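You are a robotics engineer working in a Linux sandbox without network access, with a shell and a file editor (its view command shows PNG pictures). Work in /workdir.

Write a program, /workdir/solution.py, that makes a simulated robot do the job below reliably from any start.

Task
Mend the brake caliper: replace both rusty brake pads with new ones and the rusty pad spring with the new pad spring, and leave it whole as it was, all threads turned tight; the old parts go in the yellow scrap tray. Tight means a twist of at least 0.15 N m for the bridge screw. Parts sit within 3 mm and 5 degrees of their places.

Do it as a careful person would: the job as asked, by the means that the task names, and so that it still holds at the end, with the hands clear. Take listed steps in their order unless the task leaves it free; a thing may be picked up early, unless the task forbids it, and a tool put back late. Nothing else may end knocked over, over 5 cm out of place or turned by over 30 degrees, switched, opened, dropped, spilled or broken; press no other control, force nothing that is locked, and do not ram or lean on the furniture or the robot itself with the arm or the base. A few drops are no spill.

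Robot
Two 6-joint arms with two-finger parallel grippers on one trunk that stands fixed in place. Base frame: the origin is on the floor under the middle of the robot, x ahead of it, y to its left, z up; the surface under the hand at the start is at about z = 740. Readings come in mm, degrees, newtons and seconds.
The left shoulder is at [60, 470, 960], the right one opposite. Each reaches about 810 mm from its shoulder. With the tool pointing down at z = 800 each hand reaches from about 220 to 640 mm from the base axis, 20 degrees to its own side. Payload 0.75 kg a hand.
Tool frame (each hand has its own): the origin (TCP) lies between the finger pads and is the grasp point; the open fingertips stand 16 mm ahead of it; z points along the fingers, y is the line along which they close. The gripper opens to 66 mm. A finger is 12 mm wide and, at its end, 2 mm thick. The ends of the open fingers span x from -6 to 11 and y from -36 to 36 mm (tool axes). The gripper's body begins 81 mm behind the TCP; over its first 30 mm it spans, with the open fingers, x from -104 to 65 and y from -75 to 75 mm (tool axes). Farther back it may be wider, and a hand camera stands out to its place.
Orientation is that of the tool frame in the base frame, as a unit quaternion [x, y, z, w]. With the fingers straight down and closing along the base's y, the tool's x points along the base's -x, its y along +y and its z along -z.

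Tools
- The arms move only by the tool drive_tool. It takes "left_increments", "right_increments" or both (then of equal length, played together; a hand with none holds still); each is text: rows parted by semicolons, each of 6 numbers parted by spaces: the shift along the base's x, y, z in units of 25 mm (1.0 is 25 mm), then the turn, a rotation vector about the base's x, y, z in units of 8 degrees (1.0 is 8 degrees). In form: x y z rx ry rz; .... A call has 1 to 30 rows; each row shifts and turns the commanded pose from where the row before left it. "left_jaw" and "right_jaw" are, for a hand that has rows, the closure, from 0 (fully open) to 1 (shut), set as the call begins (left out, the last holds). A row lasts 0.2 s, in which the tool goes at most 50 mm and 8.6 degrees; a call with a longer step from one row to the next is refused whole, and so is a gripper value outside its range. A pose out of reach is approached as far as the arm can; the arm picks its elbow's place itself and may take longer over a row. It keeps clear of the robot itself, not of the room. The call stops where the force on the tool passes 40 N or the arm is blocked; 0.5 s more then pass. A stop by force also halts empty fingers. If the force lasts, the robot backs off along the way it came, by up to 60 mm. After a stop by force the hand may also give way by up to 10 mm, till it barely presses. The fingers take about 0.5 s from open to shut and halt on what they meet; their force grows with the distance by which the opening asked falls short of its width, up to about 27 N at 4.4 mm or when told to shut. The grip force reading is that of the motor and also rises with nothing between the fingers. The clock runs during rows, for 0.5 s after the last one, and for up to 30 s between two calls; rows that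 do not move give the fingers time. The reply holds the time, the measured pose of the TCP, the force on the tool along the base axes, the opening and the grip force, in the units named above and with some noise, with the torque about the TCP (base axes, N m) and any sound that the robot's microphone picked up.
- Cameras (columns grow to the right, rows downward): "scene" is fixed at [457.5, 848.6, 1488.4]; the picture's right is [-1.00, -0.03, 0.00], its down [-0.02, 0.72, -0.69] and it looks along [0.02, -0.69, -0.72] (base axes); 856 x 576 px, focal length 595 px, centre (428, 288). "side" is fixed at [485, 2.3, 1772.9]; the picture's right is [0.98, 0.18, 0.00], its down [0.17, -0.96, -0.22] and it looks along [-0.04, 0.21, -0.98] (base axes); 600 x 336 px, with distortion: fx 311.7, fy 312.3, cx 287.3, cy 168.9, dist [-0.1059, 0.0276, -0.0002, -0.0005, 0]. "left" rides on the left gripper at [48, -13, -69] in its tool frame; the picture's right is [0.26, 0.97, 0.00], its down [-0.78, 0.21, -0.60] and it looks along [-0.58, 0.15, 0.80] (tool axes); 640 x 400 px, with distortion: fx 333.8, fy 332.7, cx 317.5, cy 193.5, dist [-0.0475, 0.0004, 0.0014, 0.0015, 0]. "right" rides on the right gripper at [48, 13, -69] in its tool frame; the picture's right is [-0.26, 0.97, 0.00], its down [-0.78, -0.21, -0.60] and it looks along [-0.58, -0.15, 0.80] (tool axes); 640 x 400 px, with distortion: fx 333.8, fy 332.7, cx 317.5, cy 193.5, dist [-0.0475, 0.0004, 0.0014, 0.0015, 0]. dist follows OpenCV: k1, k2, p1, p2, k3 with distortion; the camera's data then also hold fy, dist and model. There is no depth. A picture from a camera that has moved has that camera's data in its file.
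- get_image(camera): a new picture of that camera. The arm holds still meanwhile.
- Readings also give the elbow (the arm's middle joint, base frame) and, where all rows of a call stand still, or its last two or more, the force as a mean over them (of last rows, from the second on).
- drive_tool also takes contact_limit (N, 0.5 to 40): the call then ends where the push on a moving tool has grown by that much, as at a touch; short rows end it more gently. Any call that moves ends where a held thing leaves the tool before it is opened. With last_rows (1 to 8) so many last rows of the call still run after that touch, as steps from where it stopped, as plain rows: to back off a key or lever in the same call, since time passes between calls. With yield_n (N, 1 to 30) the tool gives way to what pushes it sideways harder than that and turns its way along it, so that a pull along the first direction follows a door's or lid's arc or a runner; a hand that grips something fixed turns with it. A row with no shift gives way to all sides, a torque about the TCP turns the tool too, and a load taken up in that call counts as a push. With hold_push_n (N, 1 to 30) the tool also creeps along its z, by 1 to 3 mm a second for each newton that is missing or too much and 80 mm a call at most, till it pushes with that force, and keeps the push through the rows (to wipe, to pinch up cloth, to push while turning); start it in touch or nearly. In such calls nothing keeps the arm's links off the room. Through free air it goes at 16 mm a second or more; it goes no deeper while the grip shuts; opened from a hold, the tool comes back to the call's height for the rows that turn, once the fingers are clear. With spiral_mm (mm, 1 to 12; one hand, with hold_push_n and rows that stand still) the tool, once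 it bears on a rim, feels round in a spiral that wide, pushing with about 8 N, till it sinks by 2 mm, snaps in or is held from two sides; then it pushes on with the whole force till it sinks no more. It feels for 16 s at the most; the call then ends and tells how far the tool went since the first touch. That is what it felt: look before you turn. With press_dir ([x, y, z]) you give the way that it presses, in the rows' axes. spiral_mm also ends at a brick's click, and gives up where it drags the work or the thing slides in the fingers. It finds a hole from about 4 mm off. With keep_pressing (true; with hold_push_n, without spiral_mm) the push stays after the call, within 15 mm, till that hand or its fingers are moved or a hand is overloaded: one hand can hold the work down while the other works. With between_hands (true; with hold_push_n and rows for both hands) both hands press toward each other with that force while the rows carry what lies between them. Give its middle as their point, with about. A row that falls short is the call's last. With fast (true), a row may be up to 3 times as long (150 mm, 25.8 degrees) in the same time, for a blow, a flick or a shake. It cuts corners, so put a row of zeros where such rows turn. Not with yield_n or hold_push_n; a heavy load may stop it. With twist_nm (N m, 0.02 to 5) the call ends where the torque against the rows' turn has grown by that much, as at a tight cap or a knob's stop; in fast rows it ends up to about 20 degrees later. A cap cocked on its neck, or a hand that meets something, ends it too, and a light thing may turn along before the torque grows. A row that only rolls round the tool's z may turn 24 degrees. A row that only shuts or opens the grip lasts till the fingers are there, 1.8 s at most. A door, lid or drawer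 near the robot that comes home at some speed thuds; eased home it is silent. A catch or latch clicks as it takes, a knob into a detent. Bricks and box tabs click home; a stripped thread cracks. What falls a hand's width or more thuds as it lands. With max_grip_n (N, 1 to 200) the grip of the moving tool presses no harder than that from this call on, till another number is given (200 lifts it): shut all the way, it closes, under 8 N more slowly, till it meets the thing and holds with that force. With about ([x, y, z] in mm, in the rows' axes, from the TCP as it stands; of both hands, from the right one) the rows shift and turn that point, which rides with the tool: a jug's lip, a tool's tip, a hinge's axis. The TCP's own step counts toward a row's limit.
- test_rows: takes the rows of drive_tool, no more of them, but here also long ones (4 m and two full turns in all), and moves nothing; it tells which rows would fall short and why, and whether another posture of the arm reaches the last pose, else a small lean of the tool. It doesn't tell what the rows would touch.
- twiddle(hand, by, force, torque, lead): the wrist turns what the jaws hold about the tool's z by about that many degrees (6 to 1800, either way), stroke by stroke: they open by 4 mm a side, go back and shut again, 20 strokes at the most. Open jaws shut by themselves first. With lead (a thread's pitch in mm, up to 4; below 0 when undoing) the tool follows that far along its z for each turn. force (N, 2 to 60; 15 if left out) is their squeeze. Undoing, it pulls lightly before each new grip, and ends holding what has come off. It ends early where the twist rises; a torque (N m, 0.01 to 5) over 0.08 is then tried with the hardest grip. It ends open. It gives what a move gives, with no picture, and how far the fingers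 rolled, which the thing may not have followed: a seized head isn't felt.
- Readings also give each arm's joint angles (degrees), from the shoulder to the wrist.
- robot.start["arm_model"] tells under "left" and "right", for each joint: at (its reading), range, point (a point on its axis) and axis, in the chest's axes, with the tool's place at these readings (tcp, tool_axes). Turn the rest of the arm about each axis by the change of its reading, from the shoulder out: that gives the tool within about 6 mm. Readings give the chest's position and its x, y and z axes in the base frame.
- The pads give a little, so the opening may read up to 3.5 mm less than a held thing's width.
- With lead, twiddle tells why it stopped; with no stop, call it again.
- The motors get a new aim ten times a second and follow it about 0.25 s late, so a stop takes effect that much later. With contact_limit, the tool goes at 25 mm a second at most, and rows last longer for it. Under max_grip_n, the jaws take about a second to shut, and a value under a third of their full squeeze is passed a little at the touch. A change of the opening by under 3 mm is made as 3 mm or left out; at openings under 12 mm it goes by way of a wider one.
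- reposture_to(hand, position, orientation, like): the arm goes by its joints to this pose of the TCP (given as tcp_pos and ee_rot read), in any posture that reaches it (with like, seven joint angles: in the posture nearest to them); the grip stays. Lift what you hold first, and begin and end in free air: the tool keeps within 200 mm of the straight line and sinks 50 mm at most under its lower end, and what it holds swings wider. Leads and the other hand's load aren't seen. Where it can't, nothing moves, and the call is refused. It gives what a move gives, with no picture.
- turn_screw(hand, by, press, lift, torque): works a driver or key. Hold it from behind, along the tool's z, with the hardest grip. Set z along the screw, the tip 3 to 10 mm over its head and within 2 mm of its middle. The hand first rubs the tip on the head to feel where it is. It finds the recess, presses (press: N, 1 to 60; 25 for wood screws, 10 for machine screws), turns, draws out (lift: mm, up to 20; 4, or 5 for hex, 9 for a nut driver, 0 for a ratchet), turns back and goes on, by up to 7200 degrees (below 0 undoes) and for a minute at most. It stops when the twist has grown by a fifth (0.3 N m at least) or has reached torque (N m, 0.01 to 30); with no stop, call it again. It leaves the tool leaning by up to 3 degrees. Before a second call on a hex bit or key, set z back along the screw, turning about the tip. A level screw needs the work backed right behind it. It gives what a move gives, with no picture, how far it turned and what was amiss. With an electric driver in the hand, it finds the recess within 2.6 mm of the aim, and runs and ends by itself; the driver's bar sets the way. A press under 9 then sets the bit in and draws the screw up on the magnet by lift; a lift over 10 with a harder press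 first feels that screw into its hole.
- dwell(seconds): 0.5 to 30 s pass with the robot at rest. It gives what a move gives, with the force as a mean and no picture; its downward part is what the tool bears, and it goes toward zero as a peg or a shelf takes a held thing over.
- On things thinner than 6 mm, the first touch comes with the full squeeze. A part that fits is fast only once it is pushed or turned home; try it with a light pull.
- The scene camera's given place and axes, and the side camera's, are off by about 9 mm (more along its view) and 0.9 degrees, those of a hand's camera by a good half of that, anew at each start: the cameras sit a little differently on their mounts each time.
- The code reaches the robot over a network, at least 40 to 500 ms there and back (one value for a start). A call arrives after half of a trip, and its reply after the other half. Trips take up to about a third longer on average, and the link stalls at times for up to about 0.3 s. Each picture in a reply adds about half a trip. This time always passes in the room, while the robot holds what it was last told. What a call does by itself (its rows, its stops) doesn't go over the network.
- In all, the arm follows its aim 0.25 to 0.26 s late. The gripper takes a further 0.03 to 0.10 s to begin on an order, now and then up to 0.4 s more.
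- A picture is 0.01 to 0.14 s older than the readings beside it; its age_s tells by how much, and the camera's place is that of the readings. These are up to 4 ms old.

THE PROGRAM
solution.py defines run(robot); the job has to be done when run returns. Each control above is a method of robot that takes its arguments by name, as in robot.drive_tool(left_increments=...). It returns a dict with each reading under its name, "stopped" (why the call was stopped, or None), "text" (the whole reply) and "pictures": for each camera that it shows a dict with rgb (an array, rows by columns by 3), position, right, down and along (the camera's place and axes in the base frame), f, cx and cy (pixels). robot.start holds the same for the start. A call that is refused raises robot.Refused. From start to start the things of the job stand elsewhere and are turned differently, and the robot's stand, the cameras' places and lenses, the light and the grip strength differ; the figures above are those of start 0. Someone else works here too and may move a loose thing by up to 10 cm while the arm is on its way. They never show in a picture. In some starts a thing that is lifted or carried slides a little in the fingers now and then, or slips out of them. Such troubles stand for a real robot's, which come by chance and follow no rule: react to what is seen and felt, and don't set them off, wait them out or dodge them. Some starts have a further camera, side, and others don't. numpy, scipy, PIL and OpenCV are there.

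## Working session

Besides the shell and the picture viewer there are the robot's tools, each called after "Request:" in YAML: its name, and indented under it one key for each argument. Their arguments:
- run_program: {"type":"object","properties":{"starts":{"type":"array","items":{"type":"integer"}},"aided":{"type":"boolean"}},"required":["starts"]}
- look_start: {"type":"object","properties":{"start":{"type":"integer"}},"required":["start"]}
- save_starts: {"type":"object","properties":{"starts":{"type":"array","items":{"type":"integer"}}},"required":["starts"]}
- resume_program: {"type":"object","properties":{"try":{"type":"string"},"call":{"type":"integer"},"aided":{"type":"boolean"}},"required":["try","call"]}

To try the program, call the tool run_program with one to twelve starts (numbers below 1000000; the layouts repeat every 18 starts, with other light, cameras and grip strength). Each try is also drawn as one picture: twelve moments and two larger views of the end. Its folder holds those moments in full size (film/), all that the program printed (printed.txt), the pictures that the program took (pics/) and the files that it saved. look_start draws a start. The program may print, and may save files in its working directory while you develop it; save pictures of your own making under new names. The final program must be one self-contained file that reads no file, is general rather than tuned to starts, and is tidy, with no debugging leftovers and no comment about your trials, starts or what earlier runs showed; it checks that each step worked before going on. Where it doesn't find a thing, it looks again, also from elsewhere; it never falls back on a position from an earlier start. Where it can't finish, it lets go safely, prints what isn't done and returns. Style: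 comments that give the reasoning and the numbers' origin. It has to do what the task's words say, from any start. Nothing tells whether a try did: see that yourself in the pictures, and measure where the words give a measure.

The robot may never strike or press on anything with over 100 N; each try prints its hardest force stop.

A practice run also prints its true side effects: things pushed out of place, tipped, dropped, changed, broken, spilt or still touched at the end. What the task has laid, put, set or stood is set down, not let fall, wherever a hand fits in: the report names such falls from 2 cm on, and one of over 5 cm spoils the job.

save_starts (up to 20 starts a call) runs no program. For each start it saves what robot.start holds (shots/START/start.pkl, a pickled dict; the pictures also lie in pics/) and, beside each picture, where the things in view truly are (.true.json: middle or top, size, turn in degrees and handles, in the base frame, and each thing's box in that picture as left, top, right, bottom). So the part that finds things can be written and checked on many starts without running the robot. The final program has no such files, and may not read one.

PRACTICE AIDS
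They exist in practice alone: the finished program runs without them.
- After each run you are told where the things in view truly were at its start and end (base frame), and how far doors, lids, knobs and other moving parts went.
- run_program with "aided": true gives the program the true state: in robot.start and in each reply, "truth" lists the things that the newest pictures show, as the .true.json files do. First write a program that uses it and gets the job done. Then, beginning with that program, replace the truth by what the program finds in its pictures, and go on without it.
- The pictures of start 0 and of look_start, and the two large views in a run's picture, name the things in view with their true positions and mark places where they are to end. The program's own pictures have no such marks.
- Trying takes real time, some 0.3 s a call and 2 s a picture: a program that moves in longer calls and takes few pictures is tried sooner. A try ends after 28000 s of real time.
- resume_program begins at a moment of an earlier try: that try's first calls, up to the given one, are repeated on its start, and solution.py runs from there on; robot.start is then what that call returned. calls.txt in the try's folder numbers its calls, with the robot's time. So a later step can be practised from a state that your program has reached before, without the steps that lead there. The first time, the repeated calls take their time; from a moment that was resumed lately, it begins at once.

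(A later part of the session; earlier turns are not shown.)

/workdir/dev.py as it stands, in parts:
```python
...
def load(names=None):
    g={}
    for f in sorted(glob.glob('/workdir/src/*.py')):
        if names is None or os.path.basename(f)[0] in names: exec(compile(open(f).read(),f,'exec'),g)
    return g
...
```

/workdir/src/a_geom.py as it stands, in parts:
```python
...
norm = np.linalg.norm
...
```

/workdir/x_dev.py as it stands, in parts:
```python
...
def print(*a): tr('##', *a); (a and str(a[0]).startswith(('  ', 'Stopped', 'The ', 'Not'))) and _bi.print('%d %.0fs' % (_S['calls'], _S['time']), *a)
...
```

Request:
run_program:
  starts: [172,173,174,175,176,177,178,179,180,181,182,183]

```text
start 172: the program ran to its end; ended at 3834 s after 2028 calls; force stops 0; side effects: none; picture: runs/067_start172/film.png
truly, at the start (base frame, mm): new brake pad middle [498.0, -210.0, 776.0], turned -90.0 degrees; new brake pad middle [552.0, -210.0, 776.0], turned -90.0 degrees; new pad spring middle [374.0, -112.0, 746.0], turned -60.0 degrees; pad bridge middle [475.0, 50.0, 844.0], turned -90.0 degrees; bridge screw middle [475.0, 106.0, 843.0], turned -90.0 degrees; bridge screw middle [475.0, -6.0, 843.0], turned -90.0 degrees; rusty brake pad middle [456.0, 50.0, 816.0], turned -90.0 degrees; rusty brake pad middle [494.0, 50.0, 816.0], turned 90.0 degrees; rusty pad spring middle [475.0, 50.0, 836.0], turned -90.0 degrees; scrap top [485.0, 330.0, 744.0], turned -88.0 degrees; green t-handle hex key middle [320.0, -264.0, 800.0], turned -180.0 degrees
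truly, at the end (base frame, mm): new brake pad middle [494.0, 49.0, 816.0], turned 90.0 degrees; new brake pad middle [456.0, 49.0, 816.0], turned -90.0 degrees; new pad spring middle [474.0, 49.0, 836.0], turned 90.0 degrees; pad bridge middle [475.0, 50.0, 844.0], turned -90.0 degrees; bridge screw middle [475.0, 106.0, 843.0], turned -114.0 degrees; bridge screw middle [475.0, -6.0, 843.0], turned 80.0 degrees; rusty brake pad middle [536.0, 296.0, 776.0], turned -87.0 degrees; rusty brake pad middle [518.0, 368.0, 776.0], turned -108.0 degrees; rusty pad spring middle [455.0, 345.0, 750.0], turned -108.0 degrees; scrap top [485.0, 330.0, 744.0], turned -88.0 degrees; green t-handle hex key middle [320.0, -264.0, 800.0], turned -180.0 degrees; yellow scrap tray middle [485.0, 330.0, 760.0], turned -88.0 degrees
find the parts
undo the far screw
loosen the hinge screw
swing the bridge aside
scrap the rusty spring
scrap the first rusty pad
scrap the second rusty pad
fit the first new pad
fit the second new pad
fit the new spring
swing the bridge back
drop the far screw into its hole
tighten the far screw
  the far screw is at about 0.23 N m
tighten the hinge screw
  the hinge screw is at about 0.28 N m
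The caliper is mended.

start 173: the program ran to its end; ended at 2687 s after 1350 calls; force stops 0; side effects: none; picture: runs/067_start173/film.png
truly, at the start (base frame, mm): new brake pad middle [498.0, -310.0, 776.0], turned -90.0 degrees; new brake pad middle [552.0, -310.0, 776.0], turned -90.0 degrees; new pad spring middle [348.0, -5.0, 746.0], turned 63.0 degrees; pad bridge middle [475.0, -50.0, 844.0], turned -90.0 degrees; bridge screw middle [475.0, 6.0, 843.0], turned -90.0 degrees; bridge screw middle [475.0, -106.0, 843.0], turned -90.0 degrees; rusty brake pad middle [456.0, -50.0, 816.0], turned -90.0 degrees; rusty brake pad middle [494.0, -50.0, 816.0], turned 90.0 degrees; rusty pad spring middle [475.0, -50.0, 836.0], turned -90.0 degrees; scrap top [485.0, 230.0, 744.0], turned -88.0 degrees; green t-handle hex key middle [320.0, -364.0, 800.0], turned -180.0 degrees; yellow scrap tray middle [485.0, 230.0, 760.0], turned -88.0 degrees
truly, at the end (base frame, mm): new brake pad middle [494.0, -49.0, 816.0], turned 90.0 degrees; new brake pad middle [457.0, -49.0, 816.0], turned -90.0 degrees; new pad spring middle [475.0, -48.0, 836.0], turned 90.0 degrees; pad bridge middle [475.0, -50.0, 844.0], turned -90.0 degrees; bridge screw middle [475.0, 6.0, 843.0], turned 141.0 degrees; bridge screw middle [475.0, -106.0, 843.0], turned -113.0 degrees; rusty brake pad middle [502.0, 249.0, 776.0], turned 72.0 degrees; rusty brake pad middle [535.0, 215.0, 776.0], turned 92.0 degrees; rusty pad spring middle [452.0, 264.0, 750.0], turned 72.0 degrees; scrap top [485.0, 230.0, 744.0], turned -88.0 degrees; green t-handle hex key middle [320.0, -364.0, 800.0], turned -180.0 degrees; yellow scrap tray middle [485.0, 230.0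, 760.0], turned -88.0 degrees
find the parts
undo the far screw
loosen the hinge screw
swing the bridge aside
scrap the rusty spring
scrap the first rusty pad
scrap the second rusty pad
fit the first new pad
fit the second new pad
fit the new spring
swing the bridge back
drop the far screw into its hole
tighten the far screw
  the far screw is at about 0.26 N m
tighten the hinge screw
  the hinge screw is at about 0.29 N m
The caliper is mended.

start 174: the program ran to its end; ended at 2644 s after 1339 calls; force stops 0; side effects: none; picture: runs/067_start174/film.png
truly, at the start (base frame, mm): new brake pad middle [498.0, -310.0, 776.0], turned -90.0 degrees; new brake pad middle [552.0, -310.0, 776.0], turned -90.0 degrees; new pad spring middle [389.0, -192.0, 746.0], turned 111.0 degrees; pad bridge middle [475.0, -50.0, 844.0], turned -90.0 degrees; bridge screw middle [475.0, 6.0, 843.0], turned -90.0 degrees; bridge screw middle [475.0, -106.0, 843.0], turned -90.0 degrees; rusty brake pad middle [456.0, -50.0, 816.0], turned -90.0 degrees; rusty brake pad middle [494.0, -50.0, 816.0], turned 90.0 degrees; rusty pad spring middle [475.0, -50.0, 836.0], turned -90.0 degrees; scrap top [485.0, 230.0, 744.0], turned -88.0 degrees; green t-handle hex key middle [320.0, -364.0, 800.0], turned -180.0 degrees; yellow scrap tray middle [485.0, 230.0, 760.0], turned -88.0 degrees
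truly, at the end (base frame, mm): new brake pad middle [494.0, -50.0, 816.0], turned 90.0 degrees; new brake pad middle [456.0, -51.0, 816.0], turned -90.0 degrees; new pad spring middle [475.0, -50.0, 836.0], turned 90.0 degrees; pad bridge middle [475.0, -50.0, 844.0], turned -90.0 degrees; bridge screw middle [475.0, 6.0, 843.0], turned 122.0 degrees; bridge screw middle [475.0, -106.0, 843.0], turned -114.0 degrees; rusty brake pad middle [503.0, 263.0, 776.0], turned 72.0 degrees; rusty brake pad middle [534.0, 232.0, 776.0], turned 92.0 degrees; rusty pad spring middle [453.0, 263.0, 750.0], turned 72.0 degrees; scrap top [485.0, 230.0, 744.0], turned -88.0 degrees; green t-handle hex key middle [320.0, -364.0, 800.0], turned -180.0 degrees; yellow scrap tray middle [485.0, 230.0, 760.0], turned -88.0 degrees
find the parts
undo the far screw
loosen the hinge screw
swing the bridge aside
scrap the rusty spring
scrap the first rusty pad
scrap the second rusty pad
fit the first new pad
fit the second new pad
fit the new spring
swing the bridge back
drop the far screw into its hole
tighten the far screw
  the far screw is at about 0.25 N m
tighten the hinge screw
  the hinge screw is at about 0.30 N m
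The caliper is mended.

start 175: the program ran to its end; ended at 2472 s after 1167 calls; force stops 0; side effects: none; picture: runs/067_start175/film.png
truly, at the start (base frame, mm): new brake pad middle [498.0, -310.0, 776.0], turned -90.0 degrees; new brake pad middle [552.0, -310.0, 776.0], turned -90.0 degrees; new pad spring middle [368.0, -47.0, 746.0], turned -74.0 degrees; pad bridge middle [475.0, -50.0, 844.0], turned -90.0 degrees; bridge screw middle [475.0, 6.0, 843.0], turned -90.0 degrees; bridge screw middle [475.0, -106.0, 843.0], turned -90.0 degrees; rusty brake pad middle [457.0, -50.0, 816.0], turned -90.0 degrees; rusty brake pad middle [494.0, -50.0, 816.0], turned 90.0 degrees; rusty pad spring middle [475.0, -50.0, 836.0], turned -90.0 degrees; scrap top [485.0, 230.0, 744.0], turned -88.0 degrees; green t-handle hex key middle [320.0, -364.0, 800.0], turned -180.0 degrees; yellow scrap tray middle [485.0, 230.0, 760.0], turned -88.0 degrees; caliper leaflet middle [713.0, 114.0, 873.0], turned -86.0 degrees
truly, at the end (base frame, mm): new brake pad middle [494.0, -49.0, 816.0], turned 90.0 degrees; new brake pad middle [457.0, -49.0, 816.0], turned -90.0 degrees; new pad spring middle [476.0, -49.0, 836.0], turned -90.0 degrees; pad bridge middle [475.0, -50.0, 844.0], turned -90.0 degrees; bridge screw middle [475.0, 6.0, 843.0], turned -40.0 degrees; bridge screw middle [475.0, -106.0, 843.0], turned -110.0 degrees; rusty brake pad middle [470.0, 191.0, 776.0], turned -128.0 degrees; rusty brake pad middle [537.0, 215.0, 776.0], turned 92.0 degrees; rusty pad spring middle [452.0, 264.0, 750.0], turned 72.0 degrees; scrap top [485.0, 230.0, 744.0], turned -88.0 degrees; green t-handle hex key middle [320.0, -364.0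, 800.0], turned -180.0 degrees; yellow scrap tray middle [485.0, 230.0, 760.0], turned -88.0 degrees
find the parts
undo the far screw
loosen the hinge screw
swing the bridge aside
scrap the rusty spring
scrap the first rusty pad
scrap the second rusty pad
fit the first new pad
fit the second new pad
fit the new spring
swing the bridge back
drop the far screw into its hole
tighten the far screw
  the far screw is at about 0.26 N m
tighten the hinge screw
  the hinge screw is at about 0.26 N m
The caliper is mended.

start 176: the program ran to its end; ended at 2694 s after 1333 calls; force stops 0; side effects: none; picture: runs/067_start176/film.png
truly, at the start (base frame, mm): new brake pad middle [548.0, -360.0, 776.0], turned -90.0 degrees; new brake pad middle [602.0, -360.0, 776.0], turned -90.0 degrees; new pad spring middle [347.0, -152.0, 746.0], turned -110.0 degrees; pad bridge middle [525.0, -100.0, 844.0], turned -90.0 degrees; bridge screw middle [525.0, -44.0, 843.0], turned -90.0 degrees; bridge screw middle [525.0, -156.0, 843.0], turned -90.0 degrees; rusty brake pad middle [506.0, -100.0, 816.0], turned -90.0 degrees; rusty brake pad middle [544.0, -100.0, 816.0], turned 90.0 degrees; rusty pad spring middle [525.0, -100.0, 836.0], turned -90.0 degrees; scrap top [535.0, 180.0, 744.0], turned -88.0 degrees; yellow scrap tray middle [535.0, 180.0, 760.0], turned -88.0 degrees; green t-handle hex key middle [370.0, -414.0, 800.0], turned -180.0 degrees
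truly, at the end (base frame, mm): new brake pad middle [543.0, -99.0, 816.0], turned 90.0 degrees; new brake pad middle [507.0, -100.0, 816.0], turned -90.0 degrees; new pad spring middle [525.0, -100.0, 836.0], turned -90.0 degrees; pad bridge middle [525.0, -100.0, 844.0], turned -90.0 degrees; bridge screw middle [525.0, -44.0, 843.0], turned 31.0 degrees; bridge screw middle [525.0, -156.0, 843.0], turned -112.0 degrees; rusty brake pad middle [551.0, 217.0, 776.0], turned -107.0 degrees; rusty brake pad middle [507.0, 123.0, 776.0], turned 132.0 degrees; rusty pad spring middle [502.0, 213.0, 750.0], turned 72.0 degrees; scrap top [535.0, 180.0, 744.0], turned -88.0 degrees; green t-handle hex key middle [370.0, -414.0, 800.0], turned -180.0 degrees
find the parts
undo the far screw
loosen the hinge screw
swing the bridge aside
scrap the rusty spring
scrap the first rusty pad
scrap the second rusty pad
fit the first new pad
fit the second new pad
fit the new spring
swing the bridge back
drop the far screw into its hole
tighten the far screw
  the far screw is at about 0.28 N m
tighten the hinge screw
  the hinge screw is at about 0.29 N m
The caliper is mended.

start 177: the program ran to its end; ended at 2899 s after 1404 calls; force stops 0; side effects: none; picture: runs/067_start177/film.png
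truly, at the start (base frame, mm): new brake pad middle [548.0, -160.0, 776.0], turned -90.0 degrees; new brake pad middle [602.0, -160.0, 776.0], turned -90.0 degrees; new pad spring middle [456.0, -286.0, 746.0], turned 57.0 degrees; pad bridge middle [525.0, 100.0, 844.0], turned -90.0 degrees; bridge screw middle [525.0, 156.0, 843.0], turned -90.0 degrees; bridge screw middle [525.0, 44.0, 843.0], turned -90.0 degrees; rusty brake pad middle [506.0, 100.0, 816.0], turned -90.0 degrees; rusty brake pad middle [544.0, 100.0, 816.0], turned 90.0 degrees; rusty pad spring middle [525.0, 100.0, 836.0], turned -90.0 degrees; scrap top [535.0, 380.0, 744.0], turned -88.0 degrees; yellow scrap tray middle [535.0, 380.0, 760.0], turned -88.0 degrees
truly, at the end (base frame, mm): new brake pad middle [507.0, 99.0, 816.0], turned -90.0 degrees; new brake pad middle [544.0, 99.0, 816.0], turned 90.0 degrees; new pad spring middle [525.0, 99.0, 836.0], turned -90.0 degrees; pad bridge middle [525.0, 100.0, 844.0], turned -90.0 degrees; bridge screw middle [525.0, 156.0, 843.0], turned -114.0 degrees; bridge screw middle [525.0, 44.0, 843.0], turned 39.0 degrees; rusty brake pad middle [489.0, 343.0, 776.0], turned 92.0 degrees; rusty brake pad middle [521.0, 397.0, 776.0], turned -67.0 degrees; rusty pad spring middle [569.0, 416.0, 750.0], turned -88.0 degrees; green t-handle hex key middle [370.0, -214.0, 800.0], turned -180.0 degrees; yellow scrap tray middle [535.0, 380.0, 760.0], turned -88.0 degrees
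find the parts
undo the far screw
loosen the hinge screw
swing the bridge aside
scrap the rusty spring
scrap the first rusty pad
scrap the second rusty pad
fit the first new pad
fit the second new pad
fit the new spring
swing the bridge back
drop the far screw into its hole
tighten the far screw
  the far screw is at about 0.27 N m
tighten the hinge screw
  the hinge screw is at about 0.28 N m
The caliper is mended.

start 178: the program ran to its end; ended at 2634 s after 1308 calls; force stops 0; side effects: none; picture: runs/067_start178/film.png
truly, at the start (base frame, mm): new brake pad middle [498.0, -310.0, 776.0], turned -90.0 degrees; new brake pad middle [552.0, -310.0, 776.0], turned -90.0 degrees; new pad spring middle [605.0, -332.0, 746.0], turned -88.0 degrees; pad bridge middle [475.0, -50.0, 844.0], turned -90.0 degrees; bridge screw middle [475.0, 6.0, 843.0], turned -90.0 degrees; bridge screw middle [475.0, -106.0, 843.0], turned -90.0 degrees; rusty brake pad middle [457.0, -50.0, 816.0], turned -90.0 degrees; rusty brake pad middle [494.0, -50.0, 816.0], turned 90.0 degrees; rusty pad spring middle [475.0, -50.0, 836.0], turned -90.0 degrees; scrap top [485.0, 230.0, 744.0], turned -88.0 degrees; green t-handle hex key middle [320.0, -364.0, 800.0], turned -180.0 degrees; yellow scrap tray middle [485.0, 230.0, 760.0], turned -88.0 degrees
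truly, at the end (base frame, mm): new brake pad middle [494.0, -49.0, 816.0], turned 90.0 degrees; new brake pad middle [457.0, -49.0, 816.0], turned -90.0 degrees; new pad spring middle [476.0, -49.0, 836.0], turned -90.0 degrees; pad bridge middle [475.0, -50.0, 844.0], turned -90.0 degrees; bridge screw middle [475.0, 6.0, 843.0], turned -151.0 degrees; bridge screw middle [475.0, -106.0, 843.0], turned -111.0 degrees; rusty brake pad middle [501.0, 265.0, 776.0], turned 72.0 degrees; rusty brake pad middle [536.0, 230.0, 776.0], turned 93.0 degrees; rusty pad spring middle [453.0, 265.0, 750.0], turned 72.0 degrees; scrap top [485.0, 230.0, 744.0], turned -88.0 degrees; green t-handle hex key middle [320.0, -364.0, 800.0], turned -180.0 degrees; yellow scrap tray middle [485.0, 230.0, 760.0], turned -88.0 degrees
find the parts
undo the far screw
loosen the hinge screw
swing the bridge aside
scrap the rusty spring
scrap the first rusty pad
scrap the second rusty pad
fit the first new pad
fit the second new pad
fit the new spring
swing the bridge back
drop the far screw into its hole
tighten the far screw
  the far screw is at about 0.25 N m
tighten the hinge screw
  the hinge screw is at about 0.26 N m
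The caliper is mended.

start 179: the program ran to its end; ended at 2663 s after 1397 calls; force stops 0; side effects: none; picture: runs/067_start179/film.png
truly, at the start (base frame, mm): new brake pad middle [498.0, -210.0, 776.0], turned -90.0 degrees; new brake pad middle [552.0, -210.0, 776.0], turned -90.0 degrees; new pad spring middle [707.0, -196.0, 746.0], turned 125.0 degrees; pad bridge middle [475.0, 50.0, 844.0], turned -90.0 degrees; bridge screw middle [475.0, 106.0, 843.0], turned -90.0 degrees; bridge screw middle [475.0, -6.0, 843.0], turned -90.0 degrees; rusty brake pad middle [456.0, 50.0, 816.0], turned -90.0 degrees; rusty brake pad middle [494.0, 50.0, 816.0], turned 90.0 degrees; rusty pad spring middle [475.0, 50.0, 836.0], turned -90.0 degrees; scrap top [485.0, 330.0, 744.0], turned -88.0 degrees; yellow scrap tray middle [485.0, 330.0, 760.0], turned -88.0 degrees
truly, at the end (base frame, mm): new brake pad middle [494.0, 49.0, 816.0], turned 90.0 degrees; new brake pad middle [457.0, 49.0, 816.0], turned -90.0 degrees; new pad spring middle [477.0, 48.0, 836.0], turned 90.0 degrees; pad bridge middle [475.0, 50.0, 844.0], turned -90.0 degrees; bridge screw middle [475.0, 106.0, 843.0], turned -112.0 degrees; bridge screw middle [475.0, -6.0, 843.0], turned 75.0 degrees; rusty brake pad middle [536.0, 295.0, 776.0], turned -88.0 degrees; rusty brake pad middle [520.0, 384.0, 776.0], turned -48.0 degrees; rusty pad spring middle [457.0, 292.0, 750.0], turned -108.0 degrees; scrap top [486.0, 330.0, 744.0], turned -88.0 degrees; green t-handle hex key middle [320.0, -264.0, 800.0], turned -180.0 degrees; yellow scrap tray middle [486.0, 330.0, 760.0], turned -88.0 degrees
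find the parts
undo the far screw
loosen the hinge screw
swing the bridge aside
scrap the rusty spring
scrap the first rusty pad
scrap the second rusty pad
fit the first new pad
fit the second new pad
fit the new spring
swing the bridge back
drop the far screw into its hole
tighten the far screw
  the far screw is at about 0.25 N m
tighten the hinge screw
  the hinge screw is at about 0.30 N m
The caliper is mended.

start 180: the program ran to its end; ended at 2275 s after 1052 calls; force stops 0; side effects: none; picture: runs/067_start180/film.png
truly, at the start (base frame, mm): new brake pad middle [498.0, -110.0, 776.0], turned -90.0 degrees; new brake pad middle [552.0, -110.0, 776.0], turned -90.0 degrees; new pad spring middle [417.0, -27.0, 746.0], turned 41.0 degrees; pad bridge middle [475.0, 150.0, 844.0], turned -90.0 degrees; bridge screw middle [475.0, 206.0, 843.0], turned -90.0 degrees; bridge screw middle [475.0, 94.0, 843.0], turned -90.0 degrees; rusty brake pad middle [456.0, 150.0, 816.0], turned -90.0 degrees; rusty brake pad middle [494.0, 150.0, 816.0], turned 90.0 degrees; rusty pad spring middle [475.0, 150.0, 836.0], turned -90.0 degrees; scrap top [485.0, 430.0, 744.0], turned -88.0 degrees; green t-handle hex key middle [320.0, -164.0, 800.0], turned -180.0 degrees; yellow scrap tray middle [485.0, 430.0, 760.0], turned -88.0 degrees
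truly, at the end (base frame, mm): new brake pad middle [494.0, 150.0, 816.0], turned 90.0 degrees; new brake pad middle [456.0, 149.0, 816.0], turned -90.0 degrees; new pad spring middle [475.0, 150.0, 836.0], turned 90.0 degrees; pad bridge middle [475.0, 150.0, 844.0], turned -90.0 degrees; bridge screw middle [475.0, 206.0, 843.0], turned -114.0 degrees; bridge screw middle [475.0, 94.0, 843.0], turned -39.0 degrees; rusty brake pad middle [539.0, 396.0, 776.0], turned -89.0 degrees; rusty brake pad middle [470.0, 465.0, 776.0], turned 172.0 degrees; rusty pad spring middle [457.0, 391.0, 750.0], turned -108.0 degrees; scrap top [486.0, 430.0, 744.0], turned -88.0 degrees; yellow scrap tray middle [486.0, 430.0, 760.0], turned -88.0 degrees; green t-handle hex key middle [320.0, -164.0, 800.0], turned -180.0 degrees
find the parts
undo the far screw
loosen the hinge screw
swing the bridge aside
scrap the rusty spring
scrap the first rusty pad
scrap the second rusty pad
fit the first new pad
fit the second new pad
fit the new spring
swing the bridge back
drop the far screw into its hole
tighten the far screw
  the far screw is at about 0.30 N m
tighten the hinge screw
  the hinge screw is at about 0.33 N m
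The caliper is mended.

start 181: the program ran to its end; ended at 3627 s after 1628 calls; force stops 0; side effects: none; picture: runs/067_start181/film.png
truly, at the start (base frame, mm): new brake pad middle [498.0, -410.0, 776.0], turned -90.0 degrees; new brake pad middle [552.0, -410.0, 776.0], turned -90.0 degrees; new pad spring middle [593.0, -133.0, 746.0], turned -68.0 degrees; pad bridge middle [475.0, -150.0, 844.0], turned -90.0 degrees; bridge screw middle [475.0, -94.0, 843.0], turned -90.0 degrees; bridge screw middle [475.0, -206.0, 843.0], turned -90.0 degrees; rusty brake pad middle [456.0, -150.0, 816.0], turned -90.0 degrees; rusty brake pad middle [494.0, -150.0, 816.0], turned 90.0 degrees; rusty pad spring middle [475.0, -150.0, 836.0], turned -90.0 degrees; scrap top [485.0, 130.0, 744.0], turned -88.0 degrees; yellow scrap tray middle [485.0, 130.0, 760.0], turned -88.0 degrees; green t-handle hex key middle [320.0, -464.0, 800.0], turned -180.0 degrees
truly, at the end (base frame, mm): new brake pad middle [456.0, -150.0, 816.0], turned -90.0 degrees; new brake pad middle [493.0, -150.0, 816.0], turned 90.0 degrees; new pad spring middle [476.0, -150.0, 836.0], turned -90.0 degrees; pad bridge middle [475.0, -150.0, 844.0], turned -90.0 degrees; bridge screw middle [475.0, -94.0, 843.0], turned -5.0 degrees; bridge screw middle [475.0, -206.0, 843.0], turned -112.0 degrees; rusty brake pad middle [471.0, 73.0, 776.0], turned -28.0 degrees; rusty brake pad middle [518.0, 165.0, 776.0], turned 112.0 degrees; rusty pad spring middle [453.0, 162.0, 750.0], turned -88.0 degrees; scrap top [485.0, 130.0, 744.0], turned -88.0 degrees; green t-handle hex key middle [320.0, -464.0, 800.0], turned -180.0 degrees
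find the parts
undo the far screw
loosen the hinge screw
swing the bridge aside
scrap the rusty spring
scrap the first rusty pad
scrap the second rusty pad
fit the first new pad
fit the second new pad
fit the new spring
  the new spring is not where it was; trying again
  the right arm has no free way; trying again
  the new spring was not between the fingers; trying again
swing the bridge back
drop the far screw into its hole
tighten the far screw
  the far screw is at about 0.25 N m
tighten the hinge screw
  the hinge screw is at about 0.26 N m
The caliper is mended.

start 182: the program ran to its end; ended at 2430 s after 1270 calls; force stops 0; side effects: none; picture: runs/067_start182/film.png
truly, at the start (base frame, mm): new brake pad middle [498.0, -210.0, 776.0], turned -90.0 degrees; new brake pad middle [552.0, -210.0, 776.0], turned -90.0 degrees; new pad spring middle [699.0, -262.0, 746.0], turned -103.0 degrees; pad bridge middle [475.0, 50.0, 844.0], turned -90.0 degrees; bridge screw middle [475.0, 106.0, 843.0], turned -90.0 degrees; bridge screw middle [475.0, -6.0, 843.0], turned -90.0 degrees; rusty brake pad middle [456.0, 50.0, 816.0], turned -90.0 degrees; rusty brake pad middle [494.0, 50.0, 816.0], turned 90.0 degrees; rusty pad spring middle [475.0, 50.0, 836.0], turned -90.0 degrees; scrap top [485.0, 330.0, 744.0], turned -88.0 degrees; green t-handle hex key middle [320.0, -264.0, 800.0], turned -180.0 degrees; yellow scrap tray middle [485.0, 330.0, 760.0], turned -88.0 degrees
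truly, at the end (base frame, mm): new brake pad middle [494.0, 49.0, 816.0], turned 90.0 degrees; new brake pad middle [457.0, 49.0, 816.0], turned -90.0 degrees; new pad spring middle [477.0, 49.0, 836.0], turned 90.0 degrees; pad bridge middle [475.0, 50.0, 844.0], turned -90.0 degrees; bridge screw middle [475.0, 106.0, 843.0], turned -113.0 degrees; bridge screw middle [475.0, -6.0, 843.0], turned 127.0 degrees; rusty brake pad middle [538.0, 295.0, 776.0], turned -88.0 degrees; rusty brake pad middle [466.0, 401.0, 776.0], turned -8.0 degrees; rusty pad spring middle [459.0, 326.0, 750.0], turned -108.0 degrees; scrap top [485.0, 330.0, 744.0], turned -88.0 degrees; green t-handle hex key middle [320.0, -264.0, 800.0], turned -180.0 degrees; yellow scrap tray middle [485.0, 330.0, 760.0], turned -88.0 degrees
find the parts
undo the far screw
loosen the hinge screw
swing the bridge aside
scrap the rusty spring
scrap the first rusty pad
scrap the second rusty pad
fit the first new pad
fit the second new pad
fit the new spring
swing the bridge back
drop the far screw into its hole
tighten the far screw
  the far screw is at about 0.28 N m
tighten the hinge screw
  the hinge screw is at about 0.28 N m
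The caliper is mended.

start 183: the program ran to its end; ended at 2808 s after 1487 calls; force stops 0; side effects: none; picture: runs/067_start183/film.png
truly, at the start (base frame, mm): new brake pad middle [498.0, -210.0, 776.0], turned -90.0 degrees; new brake pad middle [552.0, -210.0, 776.0], turned -90.0 degrees; new pad spring middle [322.0, 9.0, 746.0], turned 88.0 degrees; pad bridge middle [475.0, 50.0, 844.0], turned -90.0 degrees; bridge screw middle [475.0, 106.0, 843.0], turned -90.0 degrees; bridge screw middle [475.0, -6.0, 843.0], turned -90.0 degrees; rusty brake pad middle [456.0, 50.0, 816.0], turned -90.0 degrees; rusty brake pad middle [494.0, 50.0, 816.0], turned 90.0 degrees; rusty pad spring middle [475.0, 50.0, 836.0], turned -90.0 degrees; scrap top [485.0, 330.0, 744.0], turned -88.0 degrees; green t-handle hex key middle [320.0, -264.0, 800.0], turned -180.0 degrees; yellow scrap tray middle [485.0, 330.0, 760.0], turned -88.0 degrees; caliper leaflet middle [719.0, 161.0, 873.0], turned -95.0 degrees
truly, at the end (base frame, mm): new brake pad middle [494.0, 49.0, 816.0], turned 90.0 degrees; new brake pad middle [457.0, 49.0, 816.0], turned -90.0 degrees; new pad spring middle [475.0, 50.0, 836.0], turned -90.0 degrees; pad bridge middle [475.0, 50.0, 844.0], turned -90.0 degrees; bridge screw middle [475.0, 106.0, 843.0], turned -113.0 degrees; bridge screw middle [475.0, -6.0, 843.0], turned 0.0 degrees; rusty brake pad middle [506.0, 292.0, 751.0], turned -107.0 degrees; rusty brake pad middle [521.0, 367.0, 776.0], turned -128.0 degrees; rusty pad spring middle [474.0, 388.0, 750.0], turned -107.0 degrees; scrap top [487.0, 329.0, 744.0], turned -88.0 degrees; green t-handle hex key middle [320.0, -264.0, 800.0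], turned -180.0 degrees; yellow scrap tray middle [487.0, 329.0, 760.0], turned -88.0 degrees
find the parts
undo the far screw
loosen the hinge screw
swing the bridge aside
scrap the rusty spring
  the rusty spring slipped out of the fingers; trying again
scrap the first rusty pad
  the rusty pad slipped out of the fingers; trying again
scrap the second rusty pad
fit the first new pad
fit the second new pad
fit the new spring
swing the bridge back
drop the far screw into its hole
tighten the far screw
  the far screw is at about 0.28 N m
tighten the hinge screw
  the hinge screw is at about 0.27 N m
The caliper is mended.
```

View /workdir/runs/067_start183/film.png

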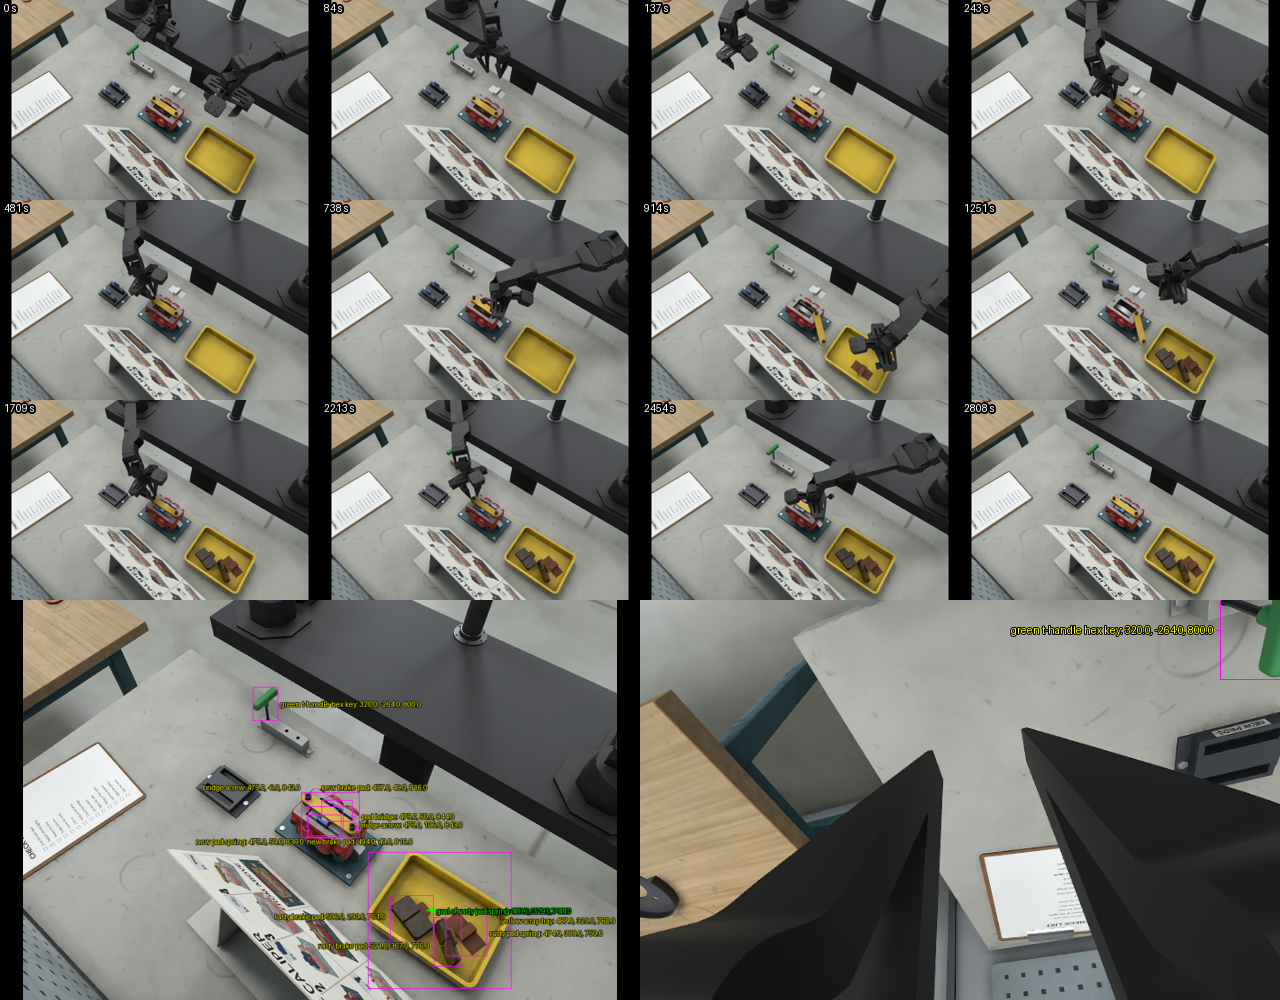

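```bash
cd /workdir && cp solution.py solution_067.py && rm -rf src_067 && cp -r src src_067 && ls runs/067_start183 runs/067_start183/film && grep -n -i "leaflet" solution.py | head; df -h /workdir | tail -1
```

```text
runs/067_start183:
calls.txt
film
film.png
pics
printed.txt
solution.py

runs/067_start183/film:
00_0s.png
01_84s.png
02_137s.png
03_243s.png
04_481s.png
05_738s.png
06_914s.png
07_1251s.png
08_1709s.png
09_2213s.png
10_2454s.png
11_2808s.png
/dev/vda        252G   16G   66G  20% /
```

```bash
cd /workdir && ls runs/067_start183/pics | head -30; ls runs/067_start183/pics | wc -l; ls *.png 2>/dev/null | grep -i -E "leaf|lf" | head; ls | head -100
```

```text
000_left.json
000_left.png
000_right.json
000_right.png
000_scene.json
000_scene.png
000_side.json
000_side.png
008_scene.json
008_scene.png
011_left.json
011_left.png
014_left.json
014_left.png
017_left.json
017_left.png
020_left.json
020_left.png
024_left.json
024_left.png
028_left.json
028_left.png
038_right.json
038_right.png
041_right.json
041_right.png
045_right.json
045_right.png
047_right.json
047_right.png
342
__pycache__
an1.py
an2.py
an3.py
an4.py
an5.py
an6.py
bd.sh
bf.sh
build.sh
cal0.pkl
cal1.pkl
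carry.py
d3
dev.py
drv.py
ed.py
finger.pkl
fv.py
kin.py
layouts.py
lg.py
lib0.py
m1.txt
m2.txt
m_boss.py
m_cal.py
m_cal2.py
m_finger.py
m_kin.py
m_rack.py
m_spring.py
m_steel.py
m_tray.py
meas.py
mk.sh
mkck.py
mock.py
mon.txt
mont.py
old
pics
pl6.py
plot.py
runs
s014.pkl
s015.pkl
s016.pkl
sag.py
shots
shv.py
solution.py
solution_061.py
solution_067.py
src
src_025
src_045
src_054
src_058
src_060
src_067
st1.py
start0
summ.py
t1.py
t2.py
t_cover.py
t_dbg.py
t_drv.py
t_ends.py
t_flip.py
t_flip2.py
t_h2.py
t_hand.py
t_holes.py
t_hunt.py
t_lift.py
t_n2.py
t_niche.py
t_phase.py
t_reach.py
t_reach2.py
t_refit.py
t_room.py
t_sw.py
t_tmp.py
t_tmp2.py
t_wit.py
trs.py
trs2.py
tru.py
trv.sh
tw.py
v
wv.py
wv2.py
x1.py
x2.py
x3.py
x4.py
```

```bash
cd /workdir && python3 - <<'E'
import json,glob,numpy as np,cv2
best=[]
for st,P in ((183,np.array([719,161,873.])),(175,np.array([713,114,873.]))):
  for j in glob.glob(f'runs/067_start{st}/pics/*.json'):
    d=json.load(open(j))
    if 'position' not in d: continue
    v=P-np.array(d['position']); z=v@np.array(d['along'])
    if z<=0: continue
    u=d['f']*(v@np.array(d['right']))/z+d['cx']; w=d['f']*(v@np.array(d['down']))/z+d['cy']
    if 'scene' in j or 'side' in j: continue
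    if 60<u<580 and 20<w<260: best.append((round(np.linalg.norm(v)),j,round(u),round(w)))
for b in sorted(best)[:20]: print(b)
E
```

```text
(435, 'runs/067_start183/pics/041_right.json', 494, 251)
(497, 'runs/067_start183/pics/011_left.json', 479, 239)
(504, 'runs/067_start183/pics/038_right.json', 287, 257)
```

```bash
cd /workdir && python3 - <<'E'
import cv2,numpy as np
ims=[cv2.imread(f'runs/067_start183/pics/{n}.png') for n in ('041_right','011_left','038_right')]
a=cv2.imread('runs/067_start183/film/11_2808s.png'); print(a.shape)
s=cv2.imread('runs/067_start183/pics/008_scene.png'); print(s.shape)
top=np.hstack(ims[:2]); 
b=np.hstack([ims[2],cv2.resize(s,(640,400))])
cv2.imwrite('v/leaf.png',np.vstack([top,b]))
E
```

```text
(400, 640, 3)
(576, 856, 3)
```

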